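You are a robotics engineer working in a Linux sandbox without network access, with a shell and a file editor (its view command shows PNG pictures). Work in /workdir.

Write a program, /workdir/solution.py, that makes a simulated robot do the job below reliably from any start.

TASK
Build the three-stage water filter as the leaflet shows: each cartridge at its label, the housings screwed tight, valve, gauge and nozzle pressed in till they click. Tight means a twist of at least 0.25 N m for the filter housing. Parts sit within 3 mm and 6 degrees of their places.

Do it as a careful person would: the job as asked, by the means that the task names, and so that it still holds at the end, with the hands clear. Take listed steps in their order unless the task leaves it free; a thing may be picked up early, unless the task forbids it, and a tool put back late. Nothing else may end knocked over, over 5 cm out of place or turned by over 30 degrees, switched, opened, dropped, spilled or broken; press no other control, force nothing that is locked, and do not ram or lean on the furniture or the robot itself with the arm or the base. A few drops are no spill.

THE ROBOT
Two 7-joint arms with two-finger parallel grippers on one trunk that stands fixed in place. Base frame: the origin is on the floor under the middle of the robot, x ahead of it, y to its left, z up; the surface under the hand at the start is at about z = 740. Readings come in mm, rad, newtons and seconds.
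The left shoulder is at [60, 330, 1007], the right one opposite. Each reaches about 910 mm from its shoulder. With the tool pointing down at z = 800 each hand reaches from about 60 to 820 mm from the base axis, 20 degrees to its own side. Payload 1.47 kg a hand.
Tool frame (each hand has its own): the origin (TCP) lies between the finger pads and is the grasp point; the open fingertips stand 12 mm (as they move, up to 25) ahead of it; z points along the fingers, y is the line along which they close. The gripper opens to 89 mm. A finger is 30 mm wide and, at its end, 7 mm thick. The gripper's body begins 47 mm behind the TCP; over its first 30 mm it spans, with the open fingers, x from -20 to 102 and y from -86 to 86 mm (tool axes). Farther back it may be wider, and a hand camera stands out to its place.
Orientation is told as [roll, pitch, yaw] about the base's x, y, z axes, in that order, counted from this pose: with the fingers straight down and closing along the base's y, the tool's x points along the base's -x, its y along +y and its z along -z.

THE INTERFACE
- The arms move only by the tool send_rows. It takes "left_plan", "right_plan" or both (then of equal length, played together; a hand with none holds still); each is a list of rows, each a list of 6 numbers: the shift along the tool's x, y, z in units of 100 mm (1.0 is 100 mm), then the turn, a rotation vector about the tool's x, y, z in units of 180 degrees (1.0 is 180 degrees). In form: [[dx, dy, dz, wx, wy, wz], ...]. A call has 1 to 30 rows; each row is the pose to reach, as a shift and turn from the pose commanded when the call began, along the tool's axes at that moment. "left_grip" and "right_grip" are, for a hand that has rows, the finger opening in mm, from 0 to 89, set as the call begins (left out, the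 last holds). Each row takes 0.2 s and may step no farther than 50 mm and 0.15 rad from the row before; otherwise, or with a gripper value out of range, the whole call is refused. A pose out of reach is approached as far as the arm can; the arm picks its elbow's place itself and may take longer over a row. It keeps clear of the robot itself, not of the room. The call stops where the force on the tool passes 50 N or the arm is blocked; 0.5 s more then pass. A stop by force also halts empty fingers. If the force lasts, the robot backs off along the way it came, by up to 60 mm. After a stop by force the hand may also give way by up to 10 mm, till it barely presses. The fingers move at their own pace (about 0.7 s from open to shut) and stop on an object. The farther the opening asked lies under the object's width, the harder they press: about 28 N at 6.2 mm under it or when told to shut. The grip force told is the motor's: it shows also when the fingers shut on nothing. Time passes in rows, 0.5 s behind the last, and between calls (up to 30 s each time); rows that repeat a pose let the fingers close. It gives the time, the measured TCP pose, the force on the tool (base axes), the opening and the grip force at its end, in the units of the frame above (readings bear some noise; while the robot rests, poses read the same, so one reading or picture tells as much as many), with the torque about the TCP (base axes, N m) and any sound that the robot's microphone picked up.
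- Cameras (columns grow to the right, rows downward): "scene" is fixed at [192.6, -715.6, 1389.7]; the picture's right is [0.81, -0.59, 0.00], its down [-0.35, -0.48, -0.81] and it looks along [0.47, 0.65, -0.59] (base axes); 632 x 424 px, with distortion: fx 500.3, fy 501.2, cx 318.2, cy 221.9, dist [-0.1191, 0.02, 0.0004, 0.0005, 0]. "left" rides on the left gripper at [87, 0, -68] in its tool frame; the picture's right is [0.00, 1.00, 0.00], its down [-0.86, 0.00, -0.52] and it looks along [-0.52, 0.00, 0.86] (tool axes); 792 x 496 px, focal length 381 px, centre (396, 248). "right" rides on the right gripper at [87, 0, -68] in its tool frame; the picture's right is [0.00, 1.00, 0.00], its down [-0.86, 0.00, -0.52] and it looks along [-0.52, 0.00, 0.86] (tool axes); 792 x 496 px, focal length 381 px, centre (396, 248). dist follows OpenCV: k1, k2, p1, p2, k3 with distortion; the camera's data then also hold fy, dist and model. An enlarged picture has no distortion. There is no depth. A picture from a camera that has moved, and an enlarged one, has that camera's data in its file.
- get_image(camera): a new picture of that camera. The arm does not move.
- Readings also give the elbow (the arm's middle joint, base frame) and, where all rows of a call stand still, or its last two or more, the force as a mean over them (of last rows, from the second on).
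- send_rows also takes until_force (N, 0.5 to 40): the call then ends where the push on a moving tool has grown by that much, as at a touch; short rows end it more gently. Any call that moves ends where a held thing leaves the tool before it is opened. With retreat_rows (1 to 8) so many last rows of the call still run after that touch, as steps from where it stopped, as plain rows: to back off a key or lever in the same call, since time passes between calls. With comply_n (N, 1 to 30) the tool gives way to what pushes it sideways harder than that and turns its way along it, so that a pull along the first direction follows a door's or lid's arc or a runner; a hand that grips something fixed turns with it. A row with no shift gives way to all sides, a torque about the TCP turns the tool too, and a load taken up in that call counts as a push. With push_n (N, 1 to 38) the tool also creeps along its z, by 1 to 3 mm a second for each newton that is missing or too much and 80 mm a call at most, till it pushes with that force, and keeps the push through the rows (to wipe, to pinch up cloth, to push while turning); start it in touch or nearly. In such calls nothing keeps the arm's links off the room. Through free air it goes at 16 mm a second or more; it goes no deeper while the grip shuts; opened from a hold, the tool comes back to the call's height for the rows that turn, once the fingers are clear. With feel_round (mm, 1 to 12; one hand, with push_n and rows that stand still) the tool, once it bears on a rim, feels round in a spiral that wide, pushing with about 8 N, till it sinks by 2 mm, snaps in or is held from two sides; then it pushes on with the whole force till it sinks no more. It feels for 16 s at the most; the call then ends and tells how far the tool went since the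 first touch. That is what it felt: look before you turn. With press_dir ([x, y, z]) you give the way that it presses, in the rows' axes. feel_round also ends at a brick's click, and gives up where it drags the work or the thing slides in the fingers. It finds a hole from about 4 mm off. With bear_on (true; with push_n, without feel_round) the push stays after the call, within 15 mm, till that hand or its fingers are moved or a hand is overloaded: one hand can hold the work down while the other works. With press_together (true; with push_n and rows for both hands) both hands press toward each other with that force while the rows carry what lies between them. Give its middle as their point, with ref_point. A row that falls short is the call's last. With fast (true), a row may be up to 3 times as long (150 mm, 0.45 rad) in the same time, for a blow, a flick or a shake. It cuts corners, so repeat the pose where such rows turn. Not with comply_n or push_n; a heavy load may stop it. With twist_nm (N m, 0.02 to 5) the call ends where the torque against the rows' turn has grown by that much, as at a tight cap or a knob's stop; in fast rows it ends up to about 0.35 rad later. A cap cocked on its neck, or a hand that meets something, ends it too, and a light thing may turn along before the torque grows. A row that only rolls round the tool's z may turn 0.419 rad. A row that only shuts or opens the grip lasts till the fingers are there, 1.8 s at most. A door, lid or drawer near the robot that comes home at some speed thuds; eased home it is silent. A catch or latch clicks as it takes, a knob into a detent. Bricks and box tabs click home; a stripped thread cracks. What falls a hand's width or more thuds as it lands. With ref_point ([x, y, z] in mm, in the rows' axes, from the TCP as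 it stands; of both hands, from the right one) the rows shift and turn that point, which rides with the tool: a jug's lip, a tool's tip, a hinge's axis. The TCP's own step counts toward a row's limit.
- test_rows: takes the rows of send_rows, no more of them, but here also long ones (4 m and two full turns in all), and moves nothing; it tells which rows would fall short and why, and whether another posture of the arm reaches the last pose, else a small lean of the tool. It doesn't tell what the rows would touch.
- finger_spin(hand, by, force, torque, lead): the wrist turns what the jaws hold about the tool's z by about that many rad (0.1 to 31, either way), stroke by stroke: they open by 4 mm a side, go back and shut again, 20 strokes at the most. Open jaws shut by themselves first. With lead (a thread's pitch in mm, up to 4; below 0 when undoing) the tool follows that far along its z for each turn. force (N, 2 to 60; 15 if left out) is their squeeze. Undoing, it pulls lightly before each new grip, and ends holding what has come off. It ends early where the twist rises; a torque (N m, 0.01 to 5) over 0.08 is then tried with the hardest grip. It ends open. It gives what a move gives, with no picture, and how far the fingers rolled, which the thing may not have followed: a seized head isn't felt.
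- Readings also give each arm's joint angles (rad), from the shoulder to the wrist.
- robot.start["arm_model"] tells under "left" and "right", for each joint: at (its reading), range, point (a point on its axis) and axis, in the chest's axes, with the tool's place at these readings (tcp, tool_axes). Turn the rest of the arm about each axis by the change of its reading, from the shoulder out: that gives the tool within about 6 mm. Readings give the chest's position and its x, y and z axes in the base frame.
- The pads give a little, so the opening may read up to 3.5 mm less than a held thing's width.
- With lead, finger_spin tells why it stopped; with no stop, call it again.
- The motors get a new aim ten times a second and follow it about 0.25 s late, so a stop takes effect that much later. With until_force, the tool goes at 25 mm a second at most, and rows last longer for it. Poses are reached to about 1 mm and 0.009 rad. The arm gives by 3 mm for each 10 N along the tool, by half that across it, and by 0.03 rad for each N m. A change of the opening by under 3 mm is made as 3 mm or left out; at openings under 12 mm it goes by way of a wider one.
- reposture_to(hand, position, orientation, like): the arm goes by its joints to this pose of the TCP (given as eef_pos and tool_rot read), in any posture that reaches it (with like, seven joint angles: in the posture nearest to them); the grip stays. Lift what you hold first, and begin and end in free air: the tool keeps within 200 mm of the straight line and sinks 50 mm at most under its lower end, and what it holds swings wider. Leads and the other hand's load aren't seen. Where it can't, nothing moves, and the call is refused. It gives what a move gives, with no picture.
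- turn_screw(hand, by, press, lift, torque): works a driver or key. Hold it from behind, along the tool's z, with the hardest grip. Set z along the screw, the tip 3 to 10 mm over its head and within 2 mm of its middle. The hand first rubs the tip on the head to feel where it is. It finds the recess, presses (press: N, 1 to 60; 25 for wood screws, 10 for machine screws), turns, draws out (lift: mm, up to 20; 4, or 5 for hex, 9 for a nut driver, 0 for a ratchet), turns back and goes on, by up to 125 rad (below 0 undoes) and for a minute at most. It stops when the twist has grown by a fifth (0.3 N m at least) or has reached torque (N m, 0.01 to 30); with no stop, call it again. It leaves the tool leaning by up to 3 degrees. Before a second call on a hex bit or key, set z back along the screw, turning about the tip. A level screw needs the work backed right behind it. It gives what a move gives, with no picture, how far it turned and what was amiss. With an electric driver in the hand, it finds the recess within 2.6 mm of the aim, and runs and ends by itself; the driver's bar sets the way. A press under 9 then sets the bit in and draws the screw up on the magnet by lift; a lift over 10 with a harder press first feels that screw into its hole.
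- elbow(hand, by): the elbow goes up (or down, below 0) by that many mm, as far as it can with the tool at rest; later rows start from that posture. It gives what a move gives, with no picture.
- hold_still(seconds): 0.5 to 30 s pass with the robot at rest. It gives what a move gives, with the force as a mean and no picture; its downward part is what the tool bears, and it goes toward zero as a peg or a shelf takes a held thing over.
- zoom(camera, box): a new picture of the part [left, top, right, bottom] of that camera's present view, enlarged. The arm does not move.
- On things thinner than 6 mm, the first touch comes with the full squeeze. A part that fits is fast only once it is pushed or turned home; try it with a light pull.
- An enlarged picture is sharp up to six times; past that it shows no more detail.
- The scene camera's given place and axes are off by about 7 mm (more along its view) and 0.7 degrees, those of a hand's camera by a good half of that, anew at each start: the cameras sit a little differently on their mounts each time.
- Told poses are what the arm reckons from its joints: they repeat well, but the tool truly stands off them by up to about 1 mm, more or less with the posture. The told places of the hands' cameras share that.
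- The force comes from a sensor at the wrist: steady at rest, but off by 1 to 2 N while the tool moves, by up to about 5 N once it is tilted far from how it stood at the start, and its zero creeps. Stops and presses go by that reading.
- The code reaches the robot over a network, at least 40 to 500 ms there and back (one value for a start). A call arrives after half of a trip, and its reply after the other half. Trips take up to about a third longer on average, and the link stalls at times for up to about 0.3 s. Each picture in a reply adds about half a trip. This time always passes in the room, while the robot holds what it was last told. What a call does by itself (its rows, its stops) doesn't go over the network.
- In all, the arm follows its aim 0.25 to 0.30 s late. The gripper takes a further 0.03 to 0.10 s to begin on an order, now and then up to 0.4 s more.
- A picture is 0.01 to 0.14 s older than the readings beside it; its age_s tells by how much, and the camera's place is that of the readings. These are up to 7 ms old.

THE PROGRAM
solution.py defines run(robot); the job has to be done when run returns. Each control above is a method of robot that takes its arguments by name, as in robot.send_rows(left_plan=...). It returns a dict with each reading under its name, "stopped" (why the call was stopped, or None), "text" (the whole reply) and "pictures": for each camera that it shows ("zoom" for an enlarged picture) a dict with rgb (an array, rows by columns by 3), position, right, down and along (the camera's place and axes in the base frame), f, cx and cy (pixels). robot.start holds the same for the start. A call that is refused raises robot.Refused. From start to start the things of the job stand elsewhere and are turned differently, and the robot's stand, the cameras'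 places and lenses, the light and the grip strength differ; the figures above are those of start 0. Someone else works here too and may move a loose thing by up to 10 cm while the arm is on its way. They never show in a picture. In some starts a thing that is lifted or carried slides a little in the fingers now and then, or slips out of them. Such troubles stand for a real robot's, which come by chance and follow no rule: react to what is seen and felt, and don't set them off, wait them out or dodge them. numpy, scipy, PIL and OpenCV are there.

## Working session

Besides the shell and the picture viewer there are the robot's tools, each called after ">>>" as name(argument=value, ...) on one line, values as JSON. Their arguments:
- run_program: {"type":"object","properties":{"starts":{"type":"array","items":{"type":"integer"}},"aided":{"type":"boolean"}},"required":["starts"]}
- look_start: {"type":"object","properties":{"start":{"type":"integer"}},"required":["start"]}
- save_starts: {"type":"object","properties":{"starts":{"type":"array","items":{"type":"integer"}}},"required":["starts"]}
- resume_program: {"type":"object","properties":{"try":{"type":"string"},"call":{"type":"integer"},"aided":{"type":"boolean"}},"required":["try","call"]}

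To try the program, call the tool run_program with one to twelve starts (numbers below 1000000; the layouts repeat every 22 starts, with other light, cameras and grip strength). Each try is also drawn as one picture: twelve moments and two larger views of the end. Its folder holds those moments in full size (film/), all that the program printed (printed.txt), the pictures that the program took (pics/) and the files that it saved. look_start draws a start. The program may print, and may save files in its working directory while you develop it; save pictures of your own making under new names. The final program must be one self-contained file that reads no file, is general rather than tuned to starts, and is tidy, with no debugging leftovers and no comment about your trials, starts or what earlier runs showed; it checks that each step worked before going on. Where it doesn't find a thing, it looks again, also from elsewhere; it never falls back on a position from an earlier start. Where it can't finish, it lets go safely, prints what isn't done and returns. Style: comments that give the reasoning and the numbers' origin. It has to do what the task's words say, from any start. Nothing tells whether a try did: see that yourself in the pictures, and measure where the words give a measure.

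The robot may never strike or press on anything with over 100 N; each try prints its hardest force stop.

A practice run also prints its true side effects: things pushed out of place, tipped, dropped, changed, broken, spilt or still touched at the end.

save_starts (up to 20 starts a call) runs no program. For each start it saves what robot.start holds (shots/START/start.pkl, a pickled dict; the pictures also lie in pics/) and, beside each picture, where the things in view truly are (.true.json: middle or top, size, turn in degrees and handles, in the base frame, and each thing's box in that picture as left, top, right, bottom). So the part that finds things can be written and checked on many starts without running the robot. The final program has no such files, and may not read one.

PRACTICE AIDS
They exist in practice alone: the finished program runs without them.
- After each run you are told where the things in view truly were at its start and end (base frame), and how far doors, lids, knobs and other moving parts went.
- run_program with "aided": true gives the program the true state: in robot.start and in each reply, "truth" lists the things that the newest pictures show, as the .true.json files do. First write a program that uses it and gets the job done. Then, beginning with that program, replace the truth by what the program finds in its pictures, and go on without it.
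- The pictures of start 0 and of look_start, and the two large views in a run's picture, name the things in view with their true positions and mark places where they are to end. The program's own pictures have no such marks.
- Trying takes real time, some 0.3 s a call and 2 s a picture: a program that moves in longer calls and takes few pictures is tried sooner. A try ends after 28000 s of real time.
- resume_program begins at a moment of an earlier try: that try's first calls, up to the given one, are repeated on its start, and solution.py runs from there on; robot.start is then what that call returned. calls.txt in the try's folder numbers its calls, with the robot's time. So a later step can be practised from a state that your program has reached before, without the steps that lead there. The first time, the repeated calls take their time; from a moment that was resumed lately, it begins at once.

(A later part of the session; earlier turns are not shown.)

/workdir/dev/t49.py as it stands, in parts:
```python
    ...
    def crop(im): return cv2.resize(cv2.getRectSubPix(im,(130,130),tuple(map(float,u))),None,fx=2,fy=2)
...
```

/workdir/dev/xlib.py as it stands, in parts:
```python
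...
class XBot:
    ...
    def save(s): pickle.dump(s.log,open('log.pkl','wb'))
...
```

View /workdir/runs/074_start6013/film.png

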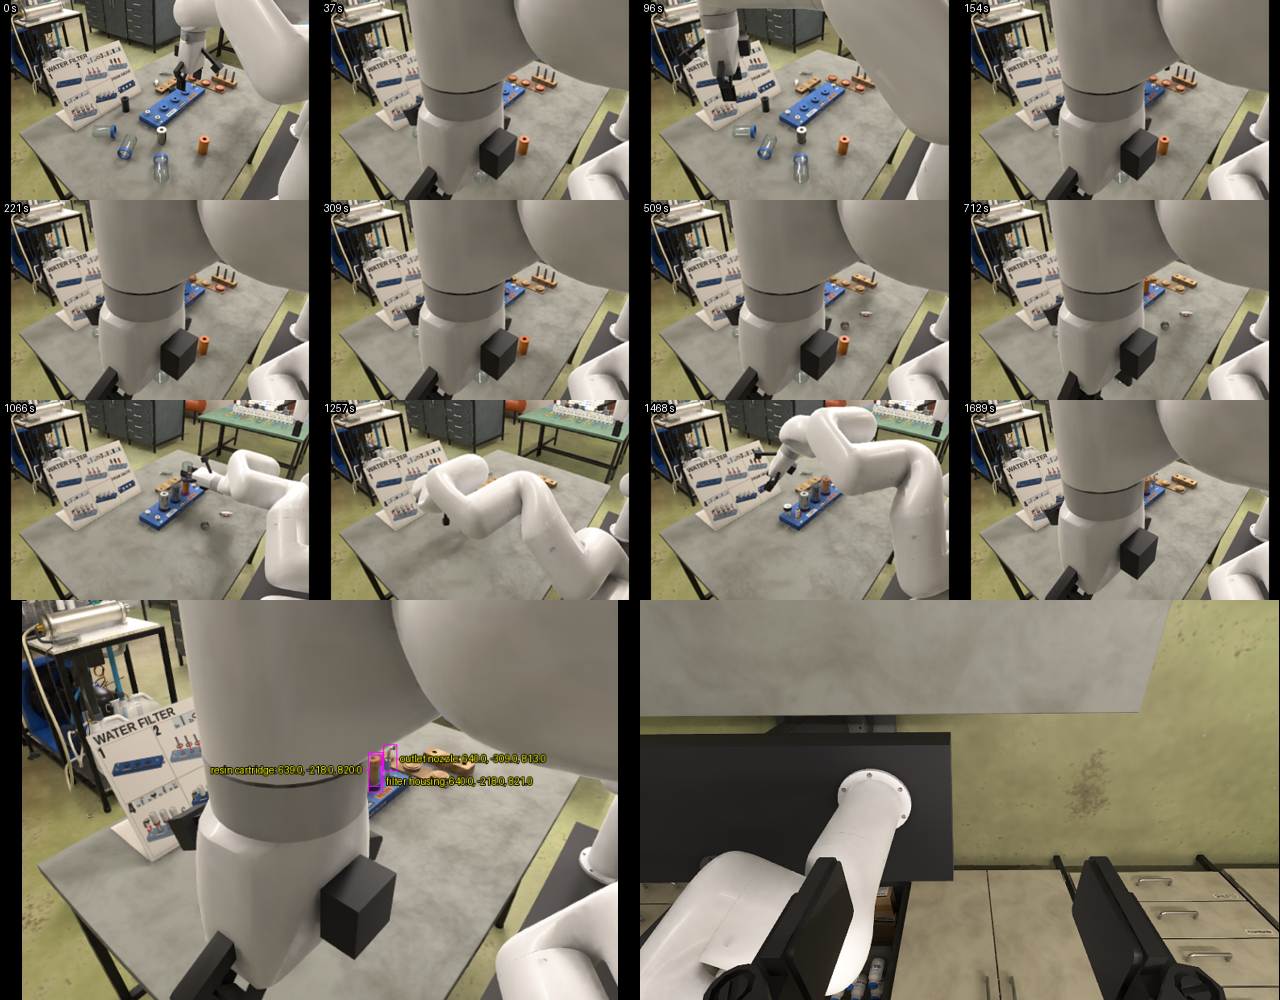

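View /workdir/runs/074_start6014/film.png

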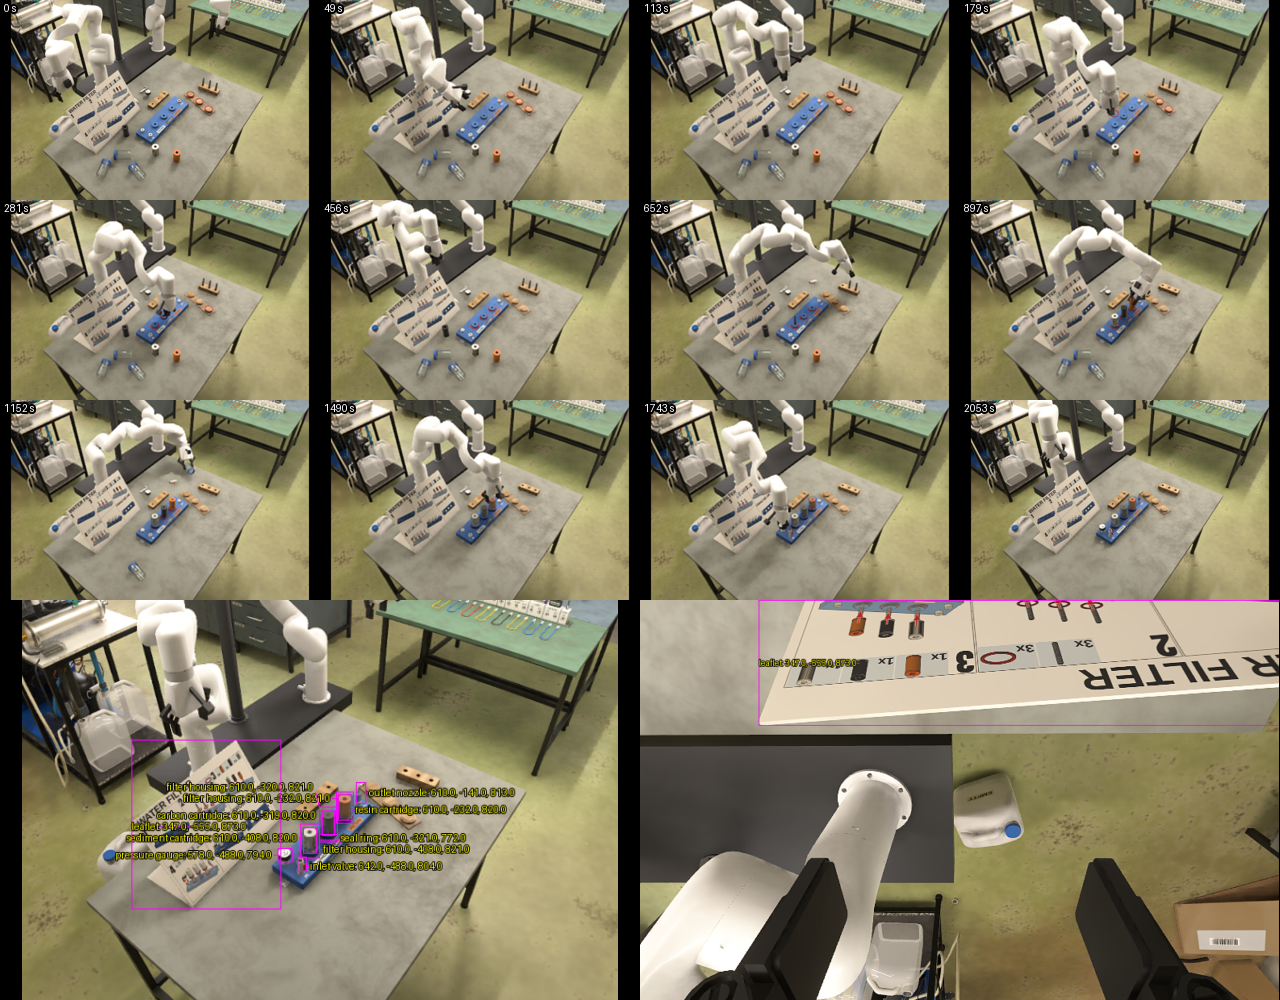

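```bash
cd /workdir; ls runs/074_start6013/film; ls runs/074_start6013/pics | tail -30
```

```text
00_0s.png
01_37s.png
02_96s.png
03_154s.png
04_221s.png
05_309s.png
06_509s.png
07_712s.png
08_1066s.png
09_1257s.png
10_1468s.png
11_1689s.png
771_right.json
771_right.png
781_right.json
781_right.png
785_right.json
785_right.png
800_right.json
800_right.png
803_right.json
803_right.png
806_right.json
806_right.png
809_right.json
809_right.png
823_right.json
823_right.png
827_right.json
827_right.png
830_right.json
830_right.png
833_right.json
833_right.png
860_right.json
860_right.png
863_right.json
863_right.png
866_right.json
866_right.png
869_right.json
869_right.png
```

```bash
cd /workdir && python3 - <<'E'
from PIL import Image
im=Image.open('runs/074_start6013/film/10_1468s.png'); print(im.size)
w,h=im.size
a=im.crop((int(w*.38),int(h*.3),int(w*.68),int(h*.68))).resize((760,644),Image.LANCZOS)
b=Image.open('runs/074_start6013/pics/863_right.png').convert('RGB')
o=Image.new('RGB',(760+792,644)); o.paste(a,(0,0)); o.paste(b,(760,0)); o.save('v/a.png')
E
```

```text
(640, 400)
```

View /workdir/v/a.png

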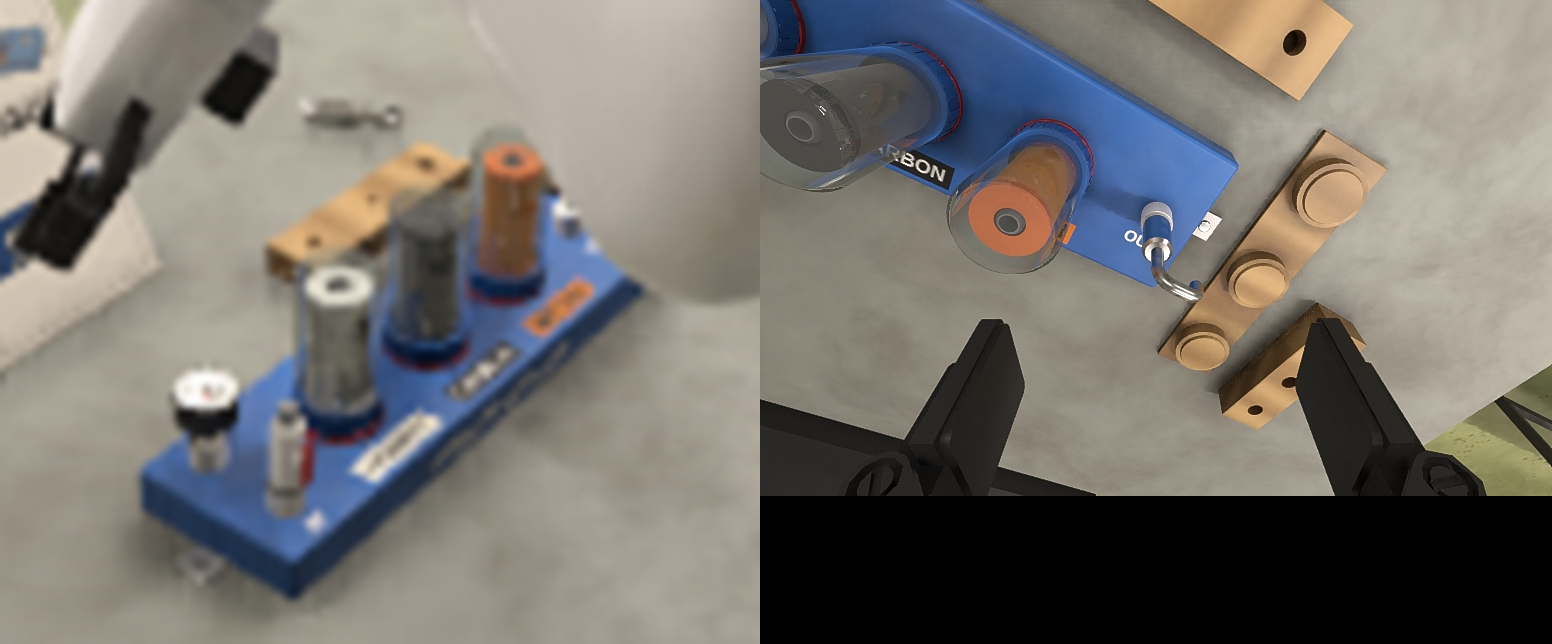

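>>> run_program(starts=[6017,6018,6019,6020,6021,6022,6023,6024,6025,6026,6027])

```text
start 6017: the program ran to its end; ended at 2131 s after 786 calls; force stops 0; side effects: none; picture: runs/075_start6017/film.png
truly, at the start (base frame, mm): seal ring middle [559.0, -380.0, 760.0], turned -89.0 degrees; core tube middle [561.0, -466.0, 790.0], turned -112.0 degrees; sediment cartridge middle [658.0, 199.0, 776.0], turned 28.0 degrees; seal ring middle [649.0, -379.0, 760.0], turned -89.0 degrees; core tube middle [608.0, -485.0, 790.0], turned -112.0 degrees; carbon cartridge middle [755.0, 186.0, 776.0], turned -1.0 degrees; seal ring middle [739.0, -378.0, 760.0], turned -89.0 degrees; core tube middle [654.0, -503.0, 790.0], turned -112.0 degrees; resin cartridge middle [575.0, 164.0, 776.0], turned -83.0 degrees; filter housing middle [594.0, 320.0, 767.0], turned 34.0 degrees; filter housing middle [725.0, 400.0, 767.0], turned -23.0 degrees; filter housing middle [752.0, 299.0, 787.0], turned -68.0 degrees; inlet valve middle [856.0, -137.0, 748.0], turned -89.0 degrees; pressure gauge middle [820.0, -207.0, 762.0], turned 10.0 degrees; outlet nozzle middle [876.0, -274.0, 747.0], turned 151.0 degrees
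truly, at the end (base frame, mm): seal ring middle [640.0, 9.0, 772.0], turned -154.0 degrees; sediment cartridge middle [641.0, 8.0, 820.0], turned -17.0 degrees; seal ring middle [640.0, -80.0, 772.0], turned -79.0 degrees; core tube middle [640.0, 8.0, 814.0], turned 150.0 degrees; carbon cartridge middle [639.0, -81.0, 820.0], turned -76.0 degrees; seal ring middle [640.0, -168.0, 772.0], turned -145.0 degrees; resin cartridge middle [639.0, -169.0, 820.0], turned 97.0 degrees; filter housing middle [640.0, -80.0, 821.0], turned 24.0 degrees; filter housing middle [640.0, -168.0, 821.0], turned 13.0 degrees; filter housing middle [640.0, 8.0, 821.0], turned 138.0 degrees; inlet valve middle [608.0, 87.0, 804.0], turned -90.0 degrees; pressure gauge middle [672.0, 88.0, 794.0], turned -90.0 degrees; outlet nozzle middle [640.0, -259.0, 813.0], turned -91.0 degrees
Trying again, as the resin cartridge seems not to be where it was.

start 6018: the program ran to its end; ended at 1796 s after 801 calls; force stops 1, the hardest at 50 N; side effects: none; picture: runs/075_start6018/film.png
truly, at the start (base frame, mm): seal ring middle [571.0, -203.0, 760.0], turned -87.0 degrees; core tube middle [638.0, -314.0, 790.0], turned -122.0 degrees; sediment cartridge middle [620.0, 351.0, 776.0], turned -174.0 degrees; seal ring middle [661.0, -198.0, 760.0], turned -87.0 degrees; core tube middle [680.0, -340.0, 790.0], turned -122.0 degrees; carbon cartridge middle [765.0, 366.0, 776.0], turned 66.0 degrees; seal ring middle [751.0, -193.0, 760.0], turned -87.0 degrees; core tube middle [723.0, -367.0, 790.0], turned -122.0 degrees; resin cartridge middle [477.0, 353.0, 776.0], turned 114.0 degrees; filter housing middle [410.0, 467.0, 767.0], turned 66.0 degrees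; filter housing middle [583.0, 492.0, 767.0], turned 6.0 degrees; filter housing middle [779.0, 490.0, 767.0], turned -64.0 degrees; inlet valve middle [778.0, 125.0, 748.0], turned 124.0 degrees; pressure gauge middle [722.0, -43.0, 762.0], turned 17.0 degrees; outlet nozzle middle [848.0, -121.0, 789.0], turned -70.0 degrees
truly, at the end (base frame, mm): core tube middle [640.0, 158.0, 814.0], turned 165.0 degrees; sediment cartridge middle [640.0, 157.0, 820.0], turned 171.0 degrees; seal ring middle [639.0, 70.0, 772.0], turned 57.0 degrees; carbon cartridge middle [640.0, 69.0, 820.0], turned 36.0 degrees; seal ring middle [640.0, 158.0, 772.0], turned -19.0 degrees; resin cartridge middle [640.0, -18.0, 820.0], turned -126.0 degrees; filter housing middle [640.0, 158.0, 821.0], turned -107.0 degrees; filter housing middle [640.0, 70.0, 821.0], turned 1.0 degrees; filter housing middle [640.0, -18.0, 821.0], turned 96.0 degrees; inlet valve middle [608.0, 238.0, 804.0], turned -89.0 degrees; pressure gauge middle [672.0, 238.0, 794.0], turned -91.0 degrees; outlet nozzle middle [640.0, -108.0, 813.0], turned -90.0 degrees
Trying again, as the outlet nozzle seems not to be where it was.

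start 6019: the program ran to its end; ended at 1950 s after 814 calls; force stops 0; side effects: none; picture: runs/075_start6019/film.png
truly, at the start (base frame, mm): seal ring middle [530.0, -218.0, 760.0], turned -83.0 degrees; core tube middle [523.0, -326.0, 790.0], turned -98.0 degrees; sediment cartridge middle [706.0, 375.0, 776.0], turned 60.0 degrees; seal ring middle [620.0, -207.0, 760.0], turned -83.0 degrees; core tube middle [572.0, -332.0, 790.0], turned -98.0 degrees; carbon cartridge middle [745.0, 246.0, 776.0], turned -4.0 degrees; seal ring middle [709.0, -196.0, 760.0], turned -83.0 degrees; core tube middle [622.0, -339.0, 790.0], turned -98.0 degrees; resin cartridge middle [588.0, 289.0, 776.0], turned -78.0 degrees; filter housing middle [564.0, 441.0, 767.0], turned 160.0 degrees; filter housing middle [672.0, 485.0, 767.0], turned -154.0 degrees; filter housing middle [768.0, 504.0, 767.0], turned 50.0 degrees; inlet valve middle [736.0, 39.0, 749.0], turned 5.0 degrees; pressure gauge middle [723.0, -55.0, 762.0], turned -41.0 degrees; outlet nozzle middle [888.0, -46.0, 747.0], turned 42.0 degrees; tube block middle [572.0, -332.0, 755.0], turned -98.0 degrees
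truly, at the end (base frame, mm): sediment cartridge middle [640.0, 157.0, 820.0], turned 105.0 degrees; seal ring middle [639.0, 70.0, 772.0], turned 144.0 degrees; core tube middle [640.0, -18.0, 814.0], turned 90.0 degrees; carbon cartridge middle [640.0, 69.0, 820.0], turned 26.0 degrees; seal ring middle [639.0, -19.0, 772.0], turned -51.0 degrees; core tube middle [640.0, 70.0, 814.0], turned 150.0 degrees; resin cartridge middle [640.0, -19.0, 820.0], turned 42.0 degrees; filter housing middle [640.0, 158.0, 821.0], turned -122.0 degrees; filter housing middle [640.0, 70.0, 821.0], turned 58.0 degrees; filter housing middle [640.0, -18.0, 821.0], turned 57.0 degrees; inlet valve middle [608.0, 238.0, 804.0], turned -90.0 degrees; pressure gauge middle [672.0, 238.0, 794.0], turned -90.0 degrees; outlet nozzle middle [640.0, -108.0, 813.0], turned -89.0 degrees
Trying again, as the left arm falls short of its goal.

start 6020: the program ran to its end; ended at 2335 s after 842 calls; force stops 0; side effects: none; picture: runs/075_start6020/film.png
truly, at the start (base frame, mm): seal ring middle [538.0, -254.0, 760.0], turned -90.0 degrees; core tube middle [632.0, -356.0, 790.0], turned -103.0 degrees; sediment cartridge middle [726.0, 295.0, 776.0], turned 58.0 degrees; seal ring middle [628.0, -254.0, 760.0], turned -90.0 degrees; core tube middle [680.0, -367.0, 790.0], turned -103.0 degrees; carbon cartridge middle [718.0, 229.0, 776.0], turned 14.0 degrees; seal ring middle [718.0, -255.0, 760.0], turned -90.0 degrees; core tube middle [729.0, -379.0, 790.0], turned -103.0 degrees; resin cartridge middle [505.0, 157.0, 776.0], turned 58.0 degrees; filter housing middle [372.0, 428.0, 767.0], turned 121.0 degrees; filter housing middle [636.0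, 464.0, 767.0], turned 161.0 degrees; filter housing middle [768.0, 417.0, 767.0], turned 131.0 degrees; inlet valve middle [766.0, 78.0, 748.0], turned -82.0 degrees; pressure gauge middle [729.0, -121.0, 762.0], turned -20.0 degrees; outlet nozzle middle [904.0, -99.0, 747.0], turned 91.0 degrees; seal holder middle [628.0, -254.0, 750.0], turned -90.0 degrees
truly, at the end (base frame, mm): seal ring middle [640.0, -68.0, 772.0], turned 122.0 degrees; sediment cartridge middle [640.0, 108.0, 820.0], turned 43.0 degrees; seal ring middle [640.0, 19.0, 772.0], turned 145.0 degrees; core tube middle [640.0, -68.0, 814.0], turned 30.0 degrees; carbon cartridge middle [640.0, 19.0, 820.0], turned 1.0 degrees; seal ring middle [640.0, 108.0, 772.0], turned -132.0 degrees; resin cartridge middle [639.0, -68.0, 820.0], turned 28.0 degrees; filter housing middle [640.0, -68.0, 821.0], turned 15.0 degrees; filter housing middle [640.0, 20.0, 821.0], turned 58.0 degrees; filter housing middle [640.0, 108.0, 821.0], turned -32.0 degrees; inlet valve middle [608.0, 188.0, 805.0], turned -90.0 degrees; pressure gauge middle [672.0, 188.0, 794.0], turned -91.0 degrees; outlet nozzle middle [640.0, -158.0, 813.0], turned -91.0 degrees
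Trying again, as the inlet valve left the fingers.

start 6021: the program ran to its end; ended at 2203 s after 914 calls; force stops 1, the hardest at 50 N; side effects: none; picture: runs/075_start6021/film.png
truly, at the start (base frame, mm): seal ring middle [579.0, -333.0, 760.0], turned -89.0 degrees; core tube middle [489.0, -407.0, 790.0], turned -97.0 degrees; sediment cartridge middle [612.0, 243.0, 776.0], turned 69.0 degrees; seal ring middle [669.0, -331.0, 760.0], turned -89.0 degrees; core tube middle [539.0, -413.0, 790.0], turned -97.0 degrees; carbon cartridge middle [748.0, 189.0, 776.0], turned -27.0 degrees; seal ring middle [759.0, -329.0, 760.0], turned -89.0 degrees; core tube middle [589.0, -419.0, 790.0], turned -97.0 degrees; resin cartridge middle [531.0, 176.0, 776.0], turned -17.0 degrees; filter housing middle [445.0, 272.0, 767.0], turned -76.0 degrees; filter housing middle [608.0, 360.0, 767.0], turned 90.0 degrees; filter housing middle [755.0, 279.0, 767.0], turned -144.0 degrees; inlet valve middle [719.0, -59.0, 748.0], turned 162.0 degrees; pressure gauge middle [727.0, -216.0, 759.0], turned 92.0 degrees; outlet nozzle middle [714.0, -250.0, 747.0], turned 77.0 degrees; tube block middle [539.0, -413.0, 755.0], turned -97.0 degrees
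truly, at the end (base frame, mm): seal ring middle [639.0, -30.0, 772.0], turned 119.0 degrees; sediment cartridge middle [641.0, 57.0, 820.0], turned 69.0 degrees; seal ring middle [640.0, 57.0, 772.0], turned -54.0 degrees; carbon cartridge middle [639.0, -31.0, 820.0], turned -102.0 degrees; core tube middle [640.0, 58.0, 814.0], turned 150.0 degrees; resin cartridge middle [640.0, -118.0, 820.0], turned -46.0 degrees; filter housing middle [640.0, -118.0, 821.0], turned -49.0 degrees; filter housing middle [640.0, 58.0, 821.0], turned -17.0 degrees; filter housing middle [640.0, -30.0, 821.0], turned -4.0 degrees; inlet valve middle [608.0, 138.0, 804.0], turned -89.0 degrees; pressure gauge middle [672.0, 138.0, 794.0], turned -91.0 degrees; outlet nozzle middle [640.0, -209.0, 813.0], turned -90.0 degrees
Trying again, as the core tube seems not to be where it was.
Trying again, as the filter housing seems not to be where it was.
Trying again, as the filter housing seems not to be where it was.
Trying again, as the inlet valve left the fingers.

start 6022: the program ran to its end; ended at 1924 s after 796 calls; force stops 0; side effects: none; picture: runs/075_start6022/film.png
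truly, at the start (base frame, mm): seal ring middle [570.0, -299.0, 760.0], turned -91.0 degrees; core tube middle [558.0, -411.0, 790.0], turned -120.0 degrees; sediment cartridge middle [698.0, 251.0, 776.0], turned 28.0 degrees; seal ring middle [660.0, -300.0, 760.0], turned -91.0 degrees; core tube middle [602.0, -436.0, 790.0], turned -120.0 degrees; carbon cartridge middle [775.0, 192.0, 776.0], turned 85.0 degrees; seal ring middle [750.0, -301.0, 760.0], turned -91.0 degrees; core tube middle [645.0, -462.0, 790.0], turned -120.0 degrees; resin cartridge middle [466.0, 157.0, 776.0], turned 127.0 degrees; filter housing middle [520.0, 338.0, 767.0], turned 129.0 degrees; filter housing middle [520.0, 458.0, 767.0], turned -44.0 degrees; filter housing middle [665.0, 363.0, 767.0], turned 176.0 degrees; inlet valve middle [757.0, -24.0, 748.0], turned 69.0 degrees; pressure gauge middle [778.0, -157.0, 770.0], turned -89.0 degrees; outlet nozzle middle [740.0, -170.0, 747.0], turned -15.0 degrees; tube block middle [602.0, -436.0, 755.0], turned -120.0 degrees
truly, at the end (base frame, mm): seal ring middle [641.0, 58.0, 772.0], turned -104.0 degrees; sediment cartridge middle [641.0, 59.0, 820.0], turned -2.0 degrees; seal ring middle [639.0, -30.0, 772.0], turned 178.0 degrees; carbon cartridge middle [640.0, -30.0, 820.0], turned 11.0 degrees; core tube middle [640.0, 58.0, 814.0], turned 134.0 degrees; resin cartridge middle [640.0, -117.0, 820.0], turned 96.0 degrees; filter housing middle [640.0, 58.0, 821.0], turned 54.0 degrees; filter housing middle [640.0, -118.0, 821.0], turned 29.0 degrees; filter housing middle [640.0, -30.0, 821.0], turned 41.0 degrees; inlet valve middle [608.0, 138.0, 804.0], turned -90.0 degrees; pressure gauge middle [672.0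, 138.0, 794.0], turned -90.0 degrees; outlet nozzle middle [640.0, -209.0, 813.0], turned -91.0 degrees
Trying again, as the filter housing seems not to be where it was.

start 6023: the program did not end by itself; ended at 77 s after 48 calls; force stops 0; side effects: none; picture: runs/075_start6023/film.png
truly, at the start (base frame, mm): seal ring middle [561.0, -300.0, 760.0], turned -94.0 degrees; core tube middle [588.0, -418.0, 790.0], turned -80.0 degrees; sediment cartridge middle [434.0, 227.0, 776.0], turned -114.0 degrees; seal ring middle [651.0, -306.0, 760.0], turned -94.0 degrees; core tube middle [637.0, -410.0, 790.0], turned -80.0 degrees; carbon cartridge middle [703.0, 221.0, 776.0], turned -28.0 degrees; seal ring middle [741.0, -312.0, 760.0], turned -94.0 degrees; core tube middle [686.0, -401.0, 790.0], turned -80.0 degrees; resin cartridge middle [467.0, 147.0, 776.0], turned -173.0 degrees; filter housing middle [541.0, 351.0, 767.0], turned 126.0 degrees; filter housing middle [652.0, 350.0, 767.0], turned -35.0 degrees; filter housing middle [750.0, 355.0, 787.0], turned -90.0 degrees; inlet valve middle [880.0, -77.0, 748.0], turned -108.0 degrees; pressure gauge middle [724.0, -152.0, 762.0], turned -14.0 degrees; outlet nozzle middle [886.0, -230.0, 747.0], turned -119.0 degrees; seal holder middle [651.0, -306.0, 750.0], turned -94.0 degrees
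truly, at the end (base frame, mm): seal ring middle [561.0, -300.0, 760.0], turned -94.0 degrees; core tube middle [588.0, -418.0, 790.0], turned -80.0 degrees; sediment cartridge middle [434.0, 227.0, 776.0], turned -114.0 degrees; seal ring middle [651.0, -306.0, 760.0], turned -94.0 degrees; core tube middle [637.0, -410.0, 790.0], turned -80.0 degrees; carbon cartridge middle [703.0, 221.0, 776.0], turned -28.0 degrees; seal ring middle [741.0, -312.0, 760.0], turned -94.0 degrees; core tube middle [686.0, -401.0, 790.0], turned -80.0 degrees; resin cartridge middle [467.0, 147.0, 776.0], turned -173.0 degrees; filter housing middle [541.0, 351.0, 767.0], turned 126.0 degrees; filter housing middle [652.0, 350.0, 767.0], turned -35.0 degrees; filter housing middle [750.0, 355.0, 787.0], turned -90.0 degrees; inlet valve middle [880.0, -77.0, 748.0], turned -108.0 degrees; pressure gauge middle [724.0, -152.0, 762.0], turned -14.0 degrees; outlet nozzle middle [886.0, -230.0, 747.0], turned -119.0 degrees; leaflet middle [913.0, 214.0, 873.0], turned -97.0 degrees

start 6024: the program ran to its end; ended at 2330 s after 985 calls; force stops 0; side effects: none; picture: runs/075_start6024/film.png
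truly, at the start (base frame, mm): seal ring middle [604.0, -201.0, 760.0], turned -103.0 degrees; core tube middle [707.0, -361.0, 790.0], turned -75.0 degrees; sediment cartridge middle [694.0, 343.0, 776.0], turned -8.0 degrees; seal ring middle [692.0, -221.0, 760.0], turned -103.0 degrees; core tube middle [755.0, -348.0, 790.0], turned -75.0 degrees; carbon cartridge middle [767.0, 244.0, 776.0], turned -63.0 degrees; seal ring middle [780.0, -240.0, 760.0], turned -103.0 degrees; core tube middle [804.0, -334.0, 790.0], turned -75.0 degrees; resin cartridge middle [450.0, 204.0, 776.0], turned 16.0 degrees; filter housing middle [446.0, 369.0, 767.0], turned 74.0 degrees; filter housing middle [638.0, 448.0, 767.0], turned 29.0 degrees; filter housing middle [749.0, 481.0, 767.0], turned 95.0 degrees; inlet valve middle [724.0, -40.0, 748.0], turned -17.0 degrees; pressure gauge middle [854.0, -2.0, 762.0], turned -24.0 degrees; outlet nozzle middle [777.0, -120.0, 789.0], turned -90.0 degrees; seal holder middle [692.0, -221.0, 750.0], turned -103.0 degrees
truly, at the end (base frame, mm): seal ring middle [640.0, 70.0, 772.0], turned 143.0 degrees; sediment cartridge middle [641.0, 158.0, 820.0], turned -22.0 degrees; seal ring middle [640.0, 158.0, 772.0], turned -72.0 degrees; carbon cartridge middle [640.0, 70.0, 820.0], turned -17.0 degrees; core tube middle [640.0, 158.0, 814.0], turned -43.0 degrees; resin cartridge middle [640.0, -18.0, 820.0], turned -29.0 degrees; filter housing middle [640.0, -18.0, 821.0], turned 41.0 degrees; filter housing middle [640.0, 158.0, 821.0], turned -115.0 degrees; filter housing middle [640.0, 70.0, 821.0], turned 58.0 degrees; inlet valve middle [609.0, 238.0, 804.0], turned -90.0 degrees; pressure gauge middle [672.0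, 238.0, 794.0], turned -90.0 degrees; outlet nozzle middle [640.0, -108.0, 813.0], turned -91.0 degrees
Trying again, as the outlet nozzle seems not to be where it was.
Trying again, as the fingers did not close on the seal ring.
Trying again, as the fingers did not close on the seal ring.
Trying again, as the seal ring left the fingers.
Trying again, as the fingers did not close on the seal ring.
Trying again, as the core tube seems not to be where it was.
Trying again, as the inlet valve left the fingers.
Trying again, as the fingers did not close on the sediment cartridge.

start 6025: the program ran to its end; ended at 2094 s after 868 calls; force stops 1, the hardest at 50 N; side effects: none; picture: runs/075_start6025/film.png
truly, at the start (base frame, mm): seal ring middle [570.0, -320.0, 760.0], turned -90.0 degrees; core tube middle [476.0, -402.0, 790.0], turned -110.0 degrees; sediment cartridge middle [776.0, 251.0, 776.0], turned 173.0 degrees; seal ring middle [660.0, -320.0, 760.0], turned -90.0 degrees; core tube middle [523.0, -420.0, 790.0], turned -110.0 degrees; carbon cartridge middle [707.0, 311.0, 776.0], turned 81.0 degrees; seal ring middle [750.0, -320.0, 760.0], turned -90.0 degrees; core tube middle [570.0, -437.0, 790.0], turned -110.0 degrees; resin cartridge middle [424.0, 158.0, 776.0], turned -135.0 degrees; filter housing middle [503.0, 420.0, 767.0], turned 91.0 degrees; filter housing middle [629.0, 442.0, 767.0], turned 18.0 degrees; filter housing middle [763.0, 434.0, 767.0], turned 54.0 degrees; inlet valve middle [753.0, -10.0, 748.0], turned -103.0 degrees; pressure gauge middle [837.0, -142.0, 762.0], turned 156.0 degrees; outlet nozzle middle [771.0, -251.0, 747.0], turned 66.0 degrees; tube block middle [523.0,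 -420.0, 755.0], turned -110.0 degrees
truly, at the end (base frame, mm): sediment cartridge middle [640.0, 57.0, 820.0], turned 142.0 degrees; carbon cartridge middle [641.0, -29.0, 820.0], turned 51.0 degrees; seal ring middle [639.0, -118.0, 772.0], turned -73.0 degrees; core tube middle [640.0, -118.0, 814.0], turned -135.0 degrees; resin cartridge middle [641.0, -119.0, 820.0], turned 15.0 degrees; filter housing middle [640.0, -30.0, 821.0], turned 38.0 degrees; filter housing middle [640.0, 58.0, 821.0], turned -59.0 degrees; filter housing middle [640.0, -118.0, 821.0], turned 27.0 degrees; inlet valve middle [608.0, 138.0, 804.0], turned -91.0 degrees; pressure gauge middle [672.0, 138.0, 794.0], turned -91.0 degrees; outlet nozzle middle [640.0, -209.0, 813.0], turned -91.0 degrees
Trying again, as the outlet nozzle seems not to be where it was.

start 6026: the program ran to its end; ended at 1750 s after 823 calls; force stops 0; side effects: none; picture: runs/075_start6026/film.png
truly, at the start (base frame, mm): seal ring middle [492.0, -217.0, 760.0], turned -91.0 degrees; core tube middle [661.0, -331.0, 790.0], turned -94.0 degrees; sediment cartridge middle [752.0, 259.0, 776.0], turned -34.0 degrees; seal ring middle [582.0, -219.0, 760.0], turned -91.0 degrees; core tube middle [710.0, -335.0, 790.0], turned -94.0 degrees; carbon cartridge middle [749.0, 354.0, 776.0], turned -75.0 degrees; seal ring middle [672.0, -221.0, 760.0], turned -91.0 degrees; core tube middle [760.0, -338.0, 790.0], turned -94.0 degrees; resin cartridge middle [416.0, 293.0, 776.0], turned -132.0 degrees; filter housing middle [605.0, 591.0, 767.0], turned -168.0 degrees; filter housing middle [654.0, 428.0, 767.0], turned -52.0 degrees; filter housing middle [728.0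, 539.0, 767.0], turned -168.0 degrees; inlet valve middle [739.0, 147.0, 748.0], turned 14.0 degrees; pressure gauge middle [864.0, 61.0, 762.0], turned 163.0 degrees; outlet nozzle middle [735.0, -95.0, 747.0], turned -20.0 degrees
truly, at the end (base frame, mm): sediment cartridge middle [640.0, 158.0, 820.0], turned 116.0 degrees; seal ring middle [639.0, 69.0, 772.0], turned -60.0 degrees; core tube middle [640.0, -18.0, 814.0], turned -120.0 degrees; carbon cartridge middle [640.0, 69.0, 820.0], turned -104.0 degrees; seal ring middle [639.0, -19.0, 772.0], turned 1.0 degrees; resin cartridge middle [639.0, -19.0, 820.0], turned -13.0 degrees; filter housing middle [640.0, 70.0, 821.0], turned 58.0 degrees; filter housing middle [640.0, -18.0, 821.0], turned 43.0 degrees; filter housing middle [640.0, 158.0, 821.0], turned -107.0 degrees; inlet valve middle [608.0, 238.0, 804.0], turned -90.0 degrees; pressure gauge middle [672.0, 238.0, 794.0], turned -90.0 degrees; outlet nozzle middle [640.0, -108.0, 813.0], turned -90.0 degrees
Trying again, as the right arm is blocked.

start 6027: the program ran to its end; ended at 1864 s after 855 calls; force stops 0; side effects: none; picture: runs/075_start6027/film.png
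truly, at the start (base frame, mm): seal ring middle [495.0, -272.0, 760.0], turned -113.0 degrees; core tube middle [598.0, -454.0, 790.0], turned -77.0 degrees; sediment cartridge middle [712.0, 245.0, 776.0], turned -2.0 degrees; seal ring middle [578.0, -308.0, 760.0], turned -113.0 degrees; core tube middle [647.0, -443.0, 790.0], turned -77.0 degrees; carbon cartridge middle [742.0, 181.0, 776.0], turned -168.0 degrees; seal ring middle [660.0, -344.0, 760.0], turned -113.0 degrees; core tube middle [695.0, -432.0, 790.0], turned -77.0 degrees; resin cartridge middle [558.0, 206.0, 776.0], turned 95.0 degrees; filter housing middle [451.0, 427.0, 767.0], turned 177.0 degrees; filter housing middle [706.0, 337.0, 767.0], turned 37.0 degrees; filter housing middle [804.0, 449.0, 767.0], turned 112.0 degrees; inlet valve middle [744.0, 1.0, 748.0], turned 152.0 degrees; pressure gauge middle [880.0, -151.0, 762.0], turned -164.0 degrees; outlet nozzle middle [782.0, -240.0, 747.0], turned 87.0 degrees; seal holder middle [578.0, -308.0, 750.0], turned -113.0 degrees
truly, at the end (base frame, mm): seal ring middle [640.0, -118.0, 772.0], turned -24.0 degrees; core tube middle [640.0, 58.0, 814.0], turned 180.0 degrees; sediment cartridge middle [640.0, 57.0, 820.0], turned -18.0 degrees; seal ring middle [641.0, -30.0, 772.0], turned 27.0 degrees; carbon cartridge middle [640.0, -31.0, 820.0], turned 117.0 degrees; seal ring middle [640.0, 59.0, 772.0], turned -17.0 degrees; core tube middle [640.0, -118.0, 814.0], turned 105.0 degrees; resin cartridge middle [640.0, -118.0, 820.0], turned 61.0 degrees; filter housing middle [640.0, -118.0, 821.0], turned 117.0 degrees; filter housing middle [640.0, -30.0, 821.0], turned 43.0 degrees; filter housing middle [640.0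, 58.0, 821.0], turned -23.0 degrees; inlet valve middle [608.0, 138.0, 804.0], turned -90.0 degrees; pressure gauge middle [672.0, 138.0, 794.0], turned -91.0 degrees; outlet nozzle middle [640.0, -208.0, 813.0], turned -90.0 degrees
Trying again, as the seal ring lies cocked on its boss.
Trying again, as the fingers did not close on the seal ring.
Trying again, as the outlet nozzle left the fingers.
Trying again, as the outlet nozzle left the fingers.
```

```bash
cd /workdir; ls -la runs/075_start6023; cat runs/075_start6023/printed.txt; tail -22 runs/075_start6023/calls.txt; ls -la --time-style=full-iso runs/075_start6023/pics | tail -30; ls -ld --time-style=full-iso runs/075_*; echo; sed -n 40,70p runs/075_start6022/calls.txt; free -m
```

```text
total 1684
drwxr-xr-x   4 agent agent    4096 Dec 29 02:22 .
drwxr-xr-x 171 agent agent    4096 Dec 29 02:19 ..
-rw-r--r--   1 agent agent    1036 Jan  1  1970 calls.txt
drwxr-xr-x   2 agent agent    4096 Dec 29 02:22 film
-rw-r--r--   1 agent agent 1557779 Jan  1  1970 film.png
drwxr-xr-x   2 agent agent    4096 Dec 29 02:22 pics
-rw-r--r--   1 agent agent       0 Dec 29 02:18 printed.txt
-rw-r--r--   1 agent agent  140694 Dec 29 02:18 solution.py
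27 43.8 s reposture_to
28 44.0 s get_image
29 46.8 s reposture_to
30 47.0 s get_image
31 48.9 s reposture_to
32 50.6 s reposture_to
33 50.9 s get_image
34 53.7 s reposture_to
35 53.9 s get_image
36 55.9 s reposture_to
37 58.5 s reposture_to
38 61.2 s reposture_to
39 63.8 s reposture_to
40 64.0 s get_image
41 67.8 s reposture_to
42 70.2 s reposture_to
43 70.4 s get_image
44 72.3 s reposture_to
45 74.0 s reposture_to
46 74.3 s get_image
47 76.5 s reposture_to
48 76.8 s get_image
-rw-r--r-- 1 agent agent    191 1970-01-01 00:00:00.000000000 +0000 011_left.json
-rw-r--r-- 1 agent agent 427537 1970-01-01 00:00:00.000000000 +0000 011_left.png
-rw-r--r-- 1 agent agent    190 1970-01-01 00:00:00.000000000 +0000 013_left.json
-rw-r--r-- 1 agent agent 457407 1970-01-01 00:00:00.000000000 +0000 013_left.png
-rw-r--r-- 1 agent agent    191 1970-01-01 00:00:00.000000000 +0000 017_left.json
-rw-r--r-- 1 agent agent 409886 1970-01-01 00:00:00.000000000 +0000 017_left.png
-rw-r--r-- 1 agent agent    192 1970-01-01 00:00:00.000000000 +0000 022_right.json
-rw-r--r-- 1 agent agent 483483 1970-01-01 00:00:00.000000000 +0000 022_right.png
-rw-r--r-- 1 agent agent    191 1970-01-01 00:00:00.000000000 +0000 025_right.json
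-rw-r--r-- 1 agent agent 486859 1970-01-01 00:00:00.000000000 +0000 025_right.png
-rw-r--r-- 1 agent agent    192 1970-01-01 00:00:00.000000000 +0000 027_right.json
-rw-r--r-- 1 agent agent 519403 1970-01-01 00:00:00.000000000 +0000 027_right.png
-rw-r--r-- 1 agent agent    192 1970-01-01 00:00:00.000000000 +0000 031_right.json
-rw-r--r-- 1 agent agent 493268 1970-01-01 00:00:00.000000000 +0000 031_right.png
-rw-r--r-- 1 agent agent    194 1970-01-01 00:00:00.000000000 +0000 035_right.json
-rw-r--r-- 1 agent agent 504856 1970-01-01 00:00:00.000000000 +0000 035_right.png
-rw-r--r-- 1 agent agent    197 1970-01-01 00:00:00.000000000 +0000 037_right.json
-rw-r--r-- 1 agent agent 514111 1970-01-01 00:00:00.000000000 +0000 037_right.png
-rw-r--r-- 1 agent agent    196 1970-01-01 00:00:00.000000000 +0000 041_right.json
-rw-r--r-- 1 agent agent 510977 1970-01-01 00:00:00.000000000 +0000 041_right.png
-rw-r--r-- 1 agent agent    195 1970-01-01 00:00:00.000000000 +0000 043_right.json
-rw-r--r-- 1 agent agent 511079 1970-01-01 00:00:00.000000000 +0000 043_right.png
-rw-r--r-- 1 agent agent    195 1970-01-01 00:00:00.000000000 +0000 050_left.json
-rw-r--r-- 1 agent agent 426145 1970-01-01 00:00:00.000000000 +0000 050_left.png
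-rw-r--r-- 1 agent agent    196 1970-01-01 00:00:00.000000000 +0000 054_left.json
-rw-r--r-- 1 agent agent 425799 1970-01-01 00:00:00.000000000 +0000 054_left.png
-rw-r--r-- 1 agent agent    196 1970-01-01 00:00:00.000000000 +0000 058_left.json
-rw-r--r-- 1 agent agent 459266 1970-01-01 00:00:00.000000000 +0000 058_left.png
-rw-r--r-- 1 agent agent    193 1970-01-01 00:00:00.000000000 +0000 060_left.json
-rw-r--r-- 1 agent agent 442318 1970-01-01 00:00:00.000000000 +0000 060_left.png
drwxr-xr-x 4 agent agent 4096 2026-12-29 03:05:23.606185427 +0000 runs/075_start6017
drwxr-xr-x 4 agent agent 4096 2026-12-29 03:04:39.202183804 +0000 runs/075_start6018
drwxr-xr-x 4 agent agent 4096 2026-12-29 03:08:32.918192346 +0000 runs/075_start6019
drwxr-xr-x 4 agent agent 4096 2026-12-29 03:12:55.522201944 +0000 runs/075_start6020
drwxr-xr-x 4 agent agent 4096 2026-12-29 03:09:09.846193696 +0000 runs/075_start6021
drwxr-xr-x 4 agent agent 4096 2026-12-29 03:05:37.902185950 +0000 runs/075_start6022
drwxr-xr-x 4 agent agent 4096 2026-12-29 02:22:08.346090572 +0000 runs/075_start6023
drwxr-xr-x 4 agent agent 4096 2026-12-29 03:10:33.138196740 +0000 runs/075_start6024
drwxr-xr-x 4 agent agent 4096 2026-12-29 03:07:06.526189189 +0000 runs/075_start6025
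drwxr-xr-x 4 agent agent 4096 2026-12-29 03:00:11.358174015 +0000 runs/075_start6026
drwxr-xr-x 4 agent agent 4096 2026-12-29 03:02:06.798178234 +0000 runs/075_start6027

40 60.0 s reposture_to
41 60.1 s get_image
42 63.4 s reposture_to
43 65.7 s reposture_to
44 65.8 s get_image
45 67.6 s reposture_to
46 69.2 s reposture_to
47 69.3 s get_image
48 71.4 s reposture_to
49 71.5 s get_image
50 73.8 s reposture_to
51 76.4 s reposture_to
52 78.3 s send_rows
53 82.1 s reposture_to
54 84.5 s send_rows
55 85.7 s get_image
56 87.5 s send_rows
57 89.1 s send_rows
58 95.3 s send_rows
59 97.3 s send_rows
60 100.3 s send_rows
61 102.1 s send_rows
62 102.7 s get_image
63 104.5 s send_rows
64 105.9 s send_rows
65 107.6 s reposture_to
66 109.1 s send_rows
67 109.5 s get_image
68 110.9 s send_rows
69 117.4 s send_rows
70 121.3 s send_rows
               total        used        free      shared  buff/cache   available
Mem:            3984         383        3413          13         432        3601
Swap:              0           0           0
```

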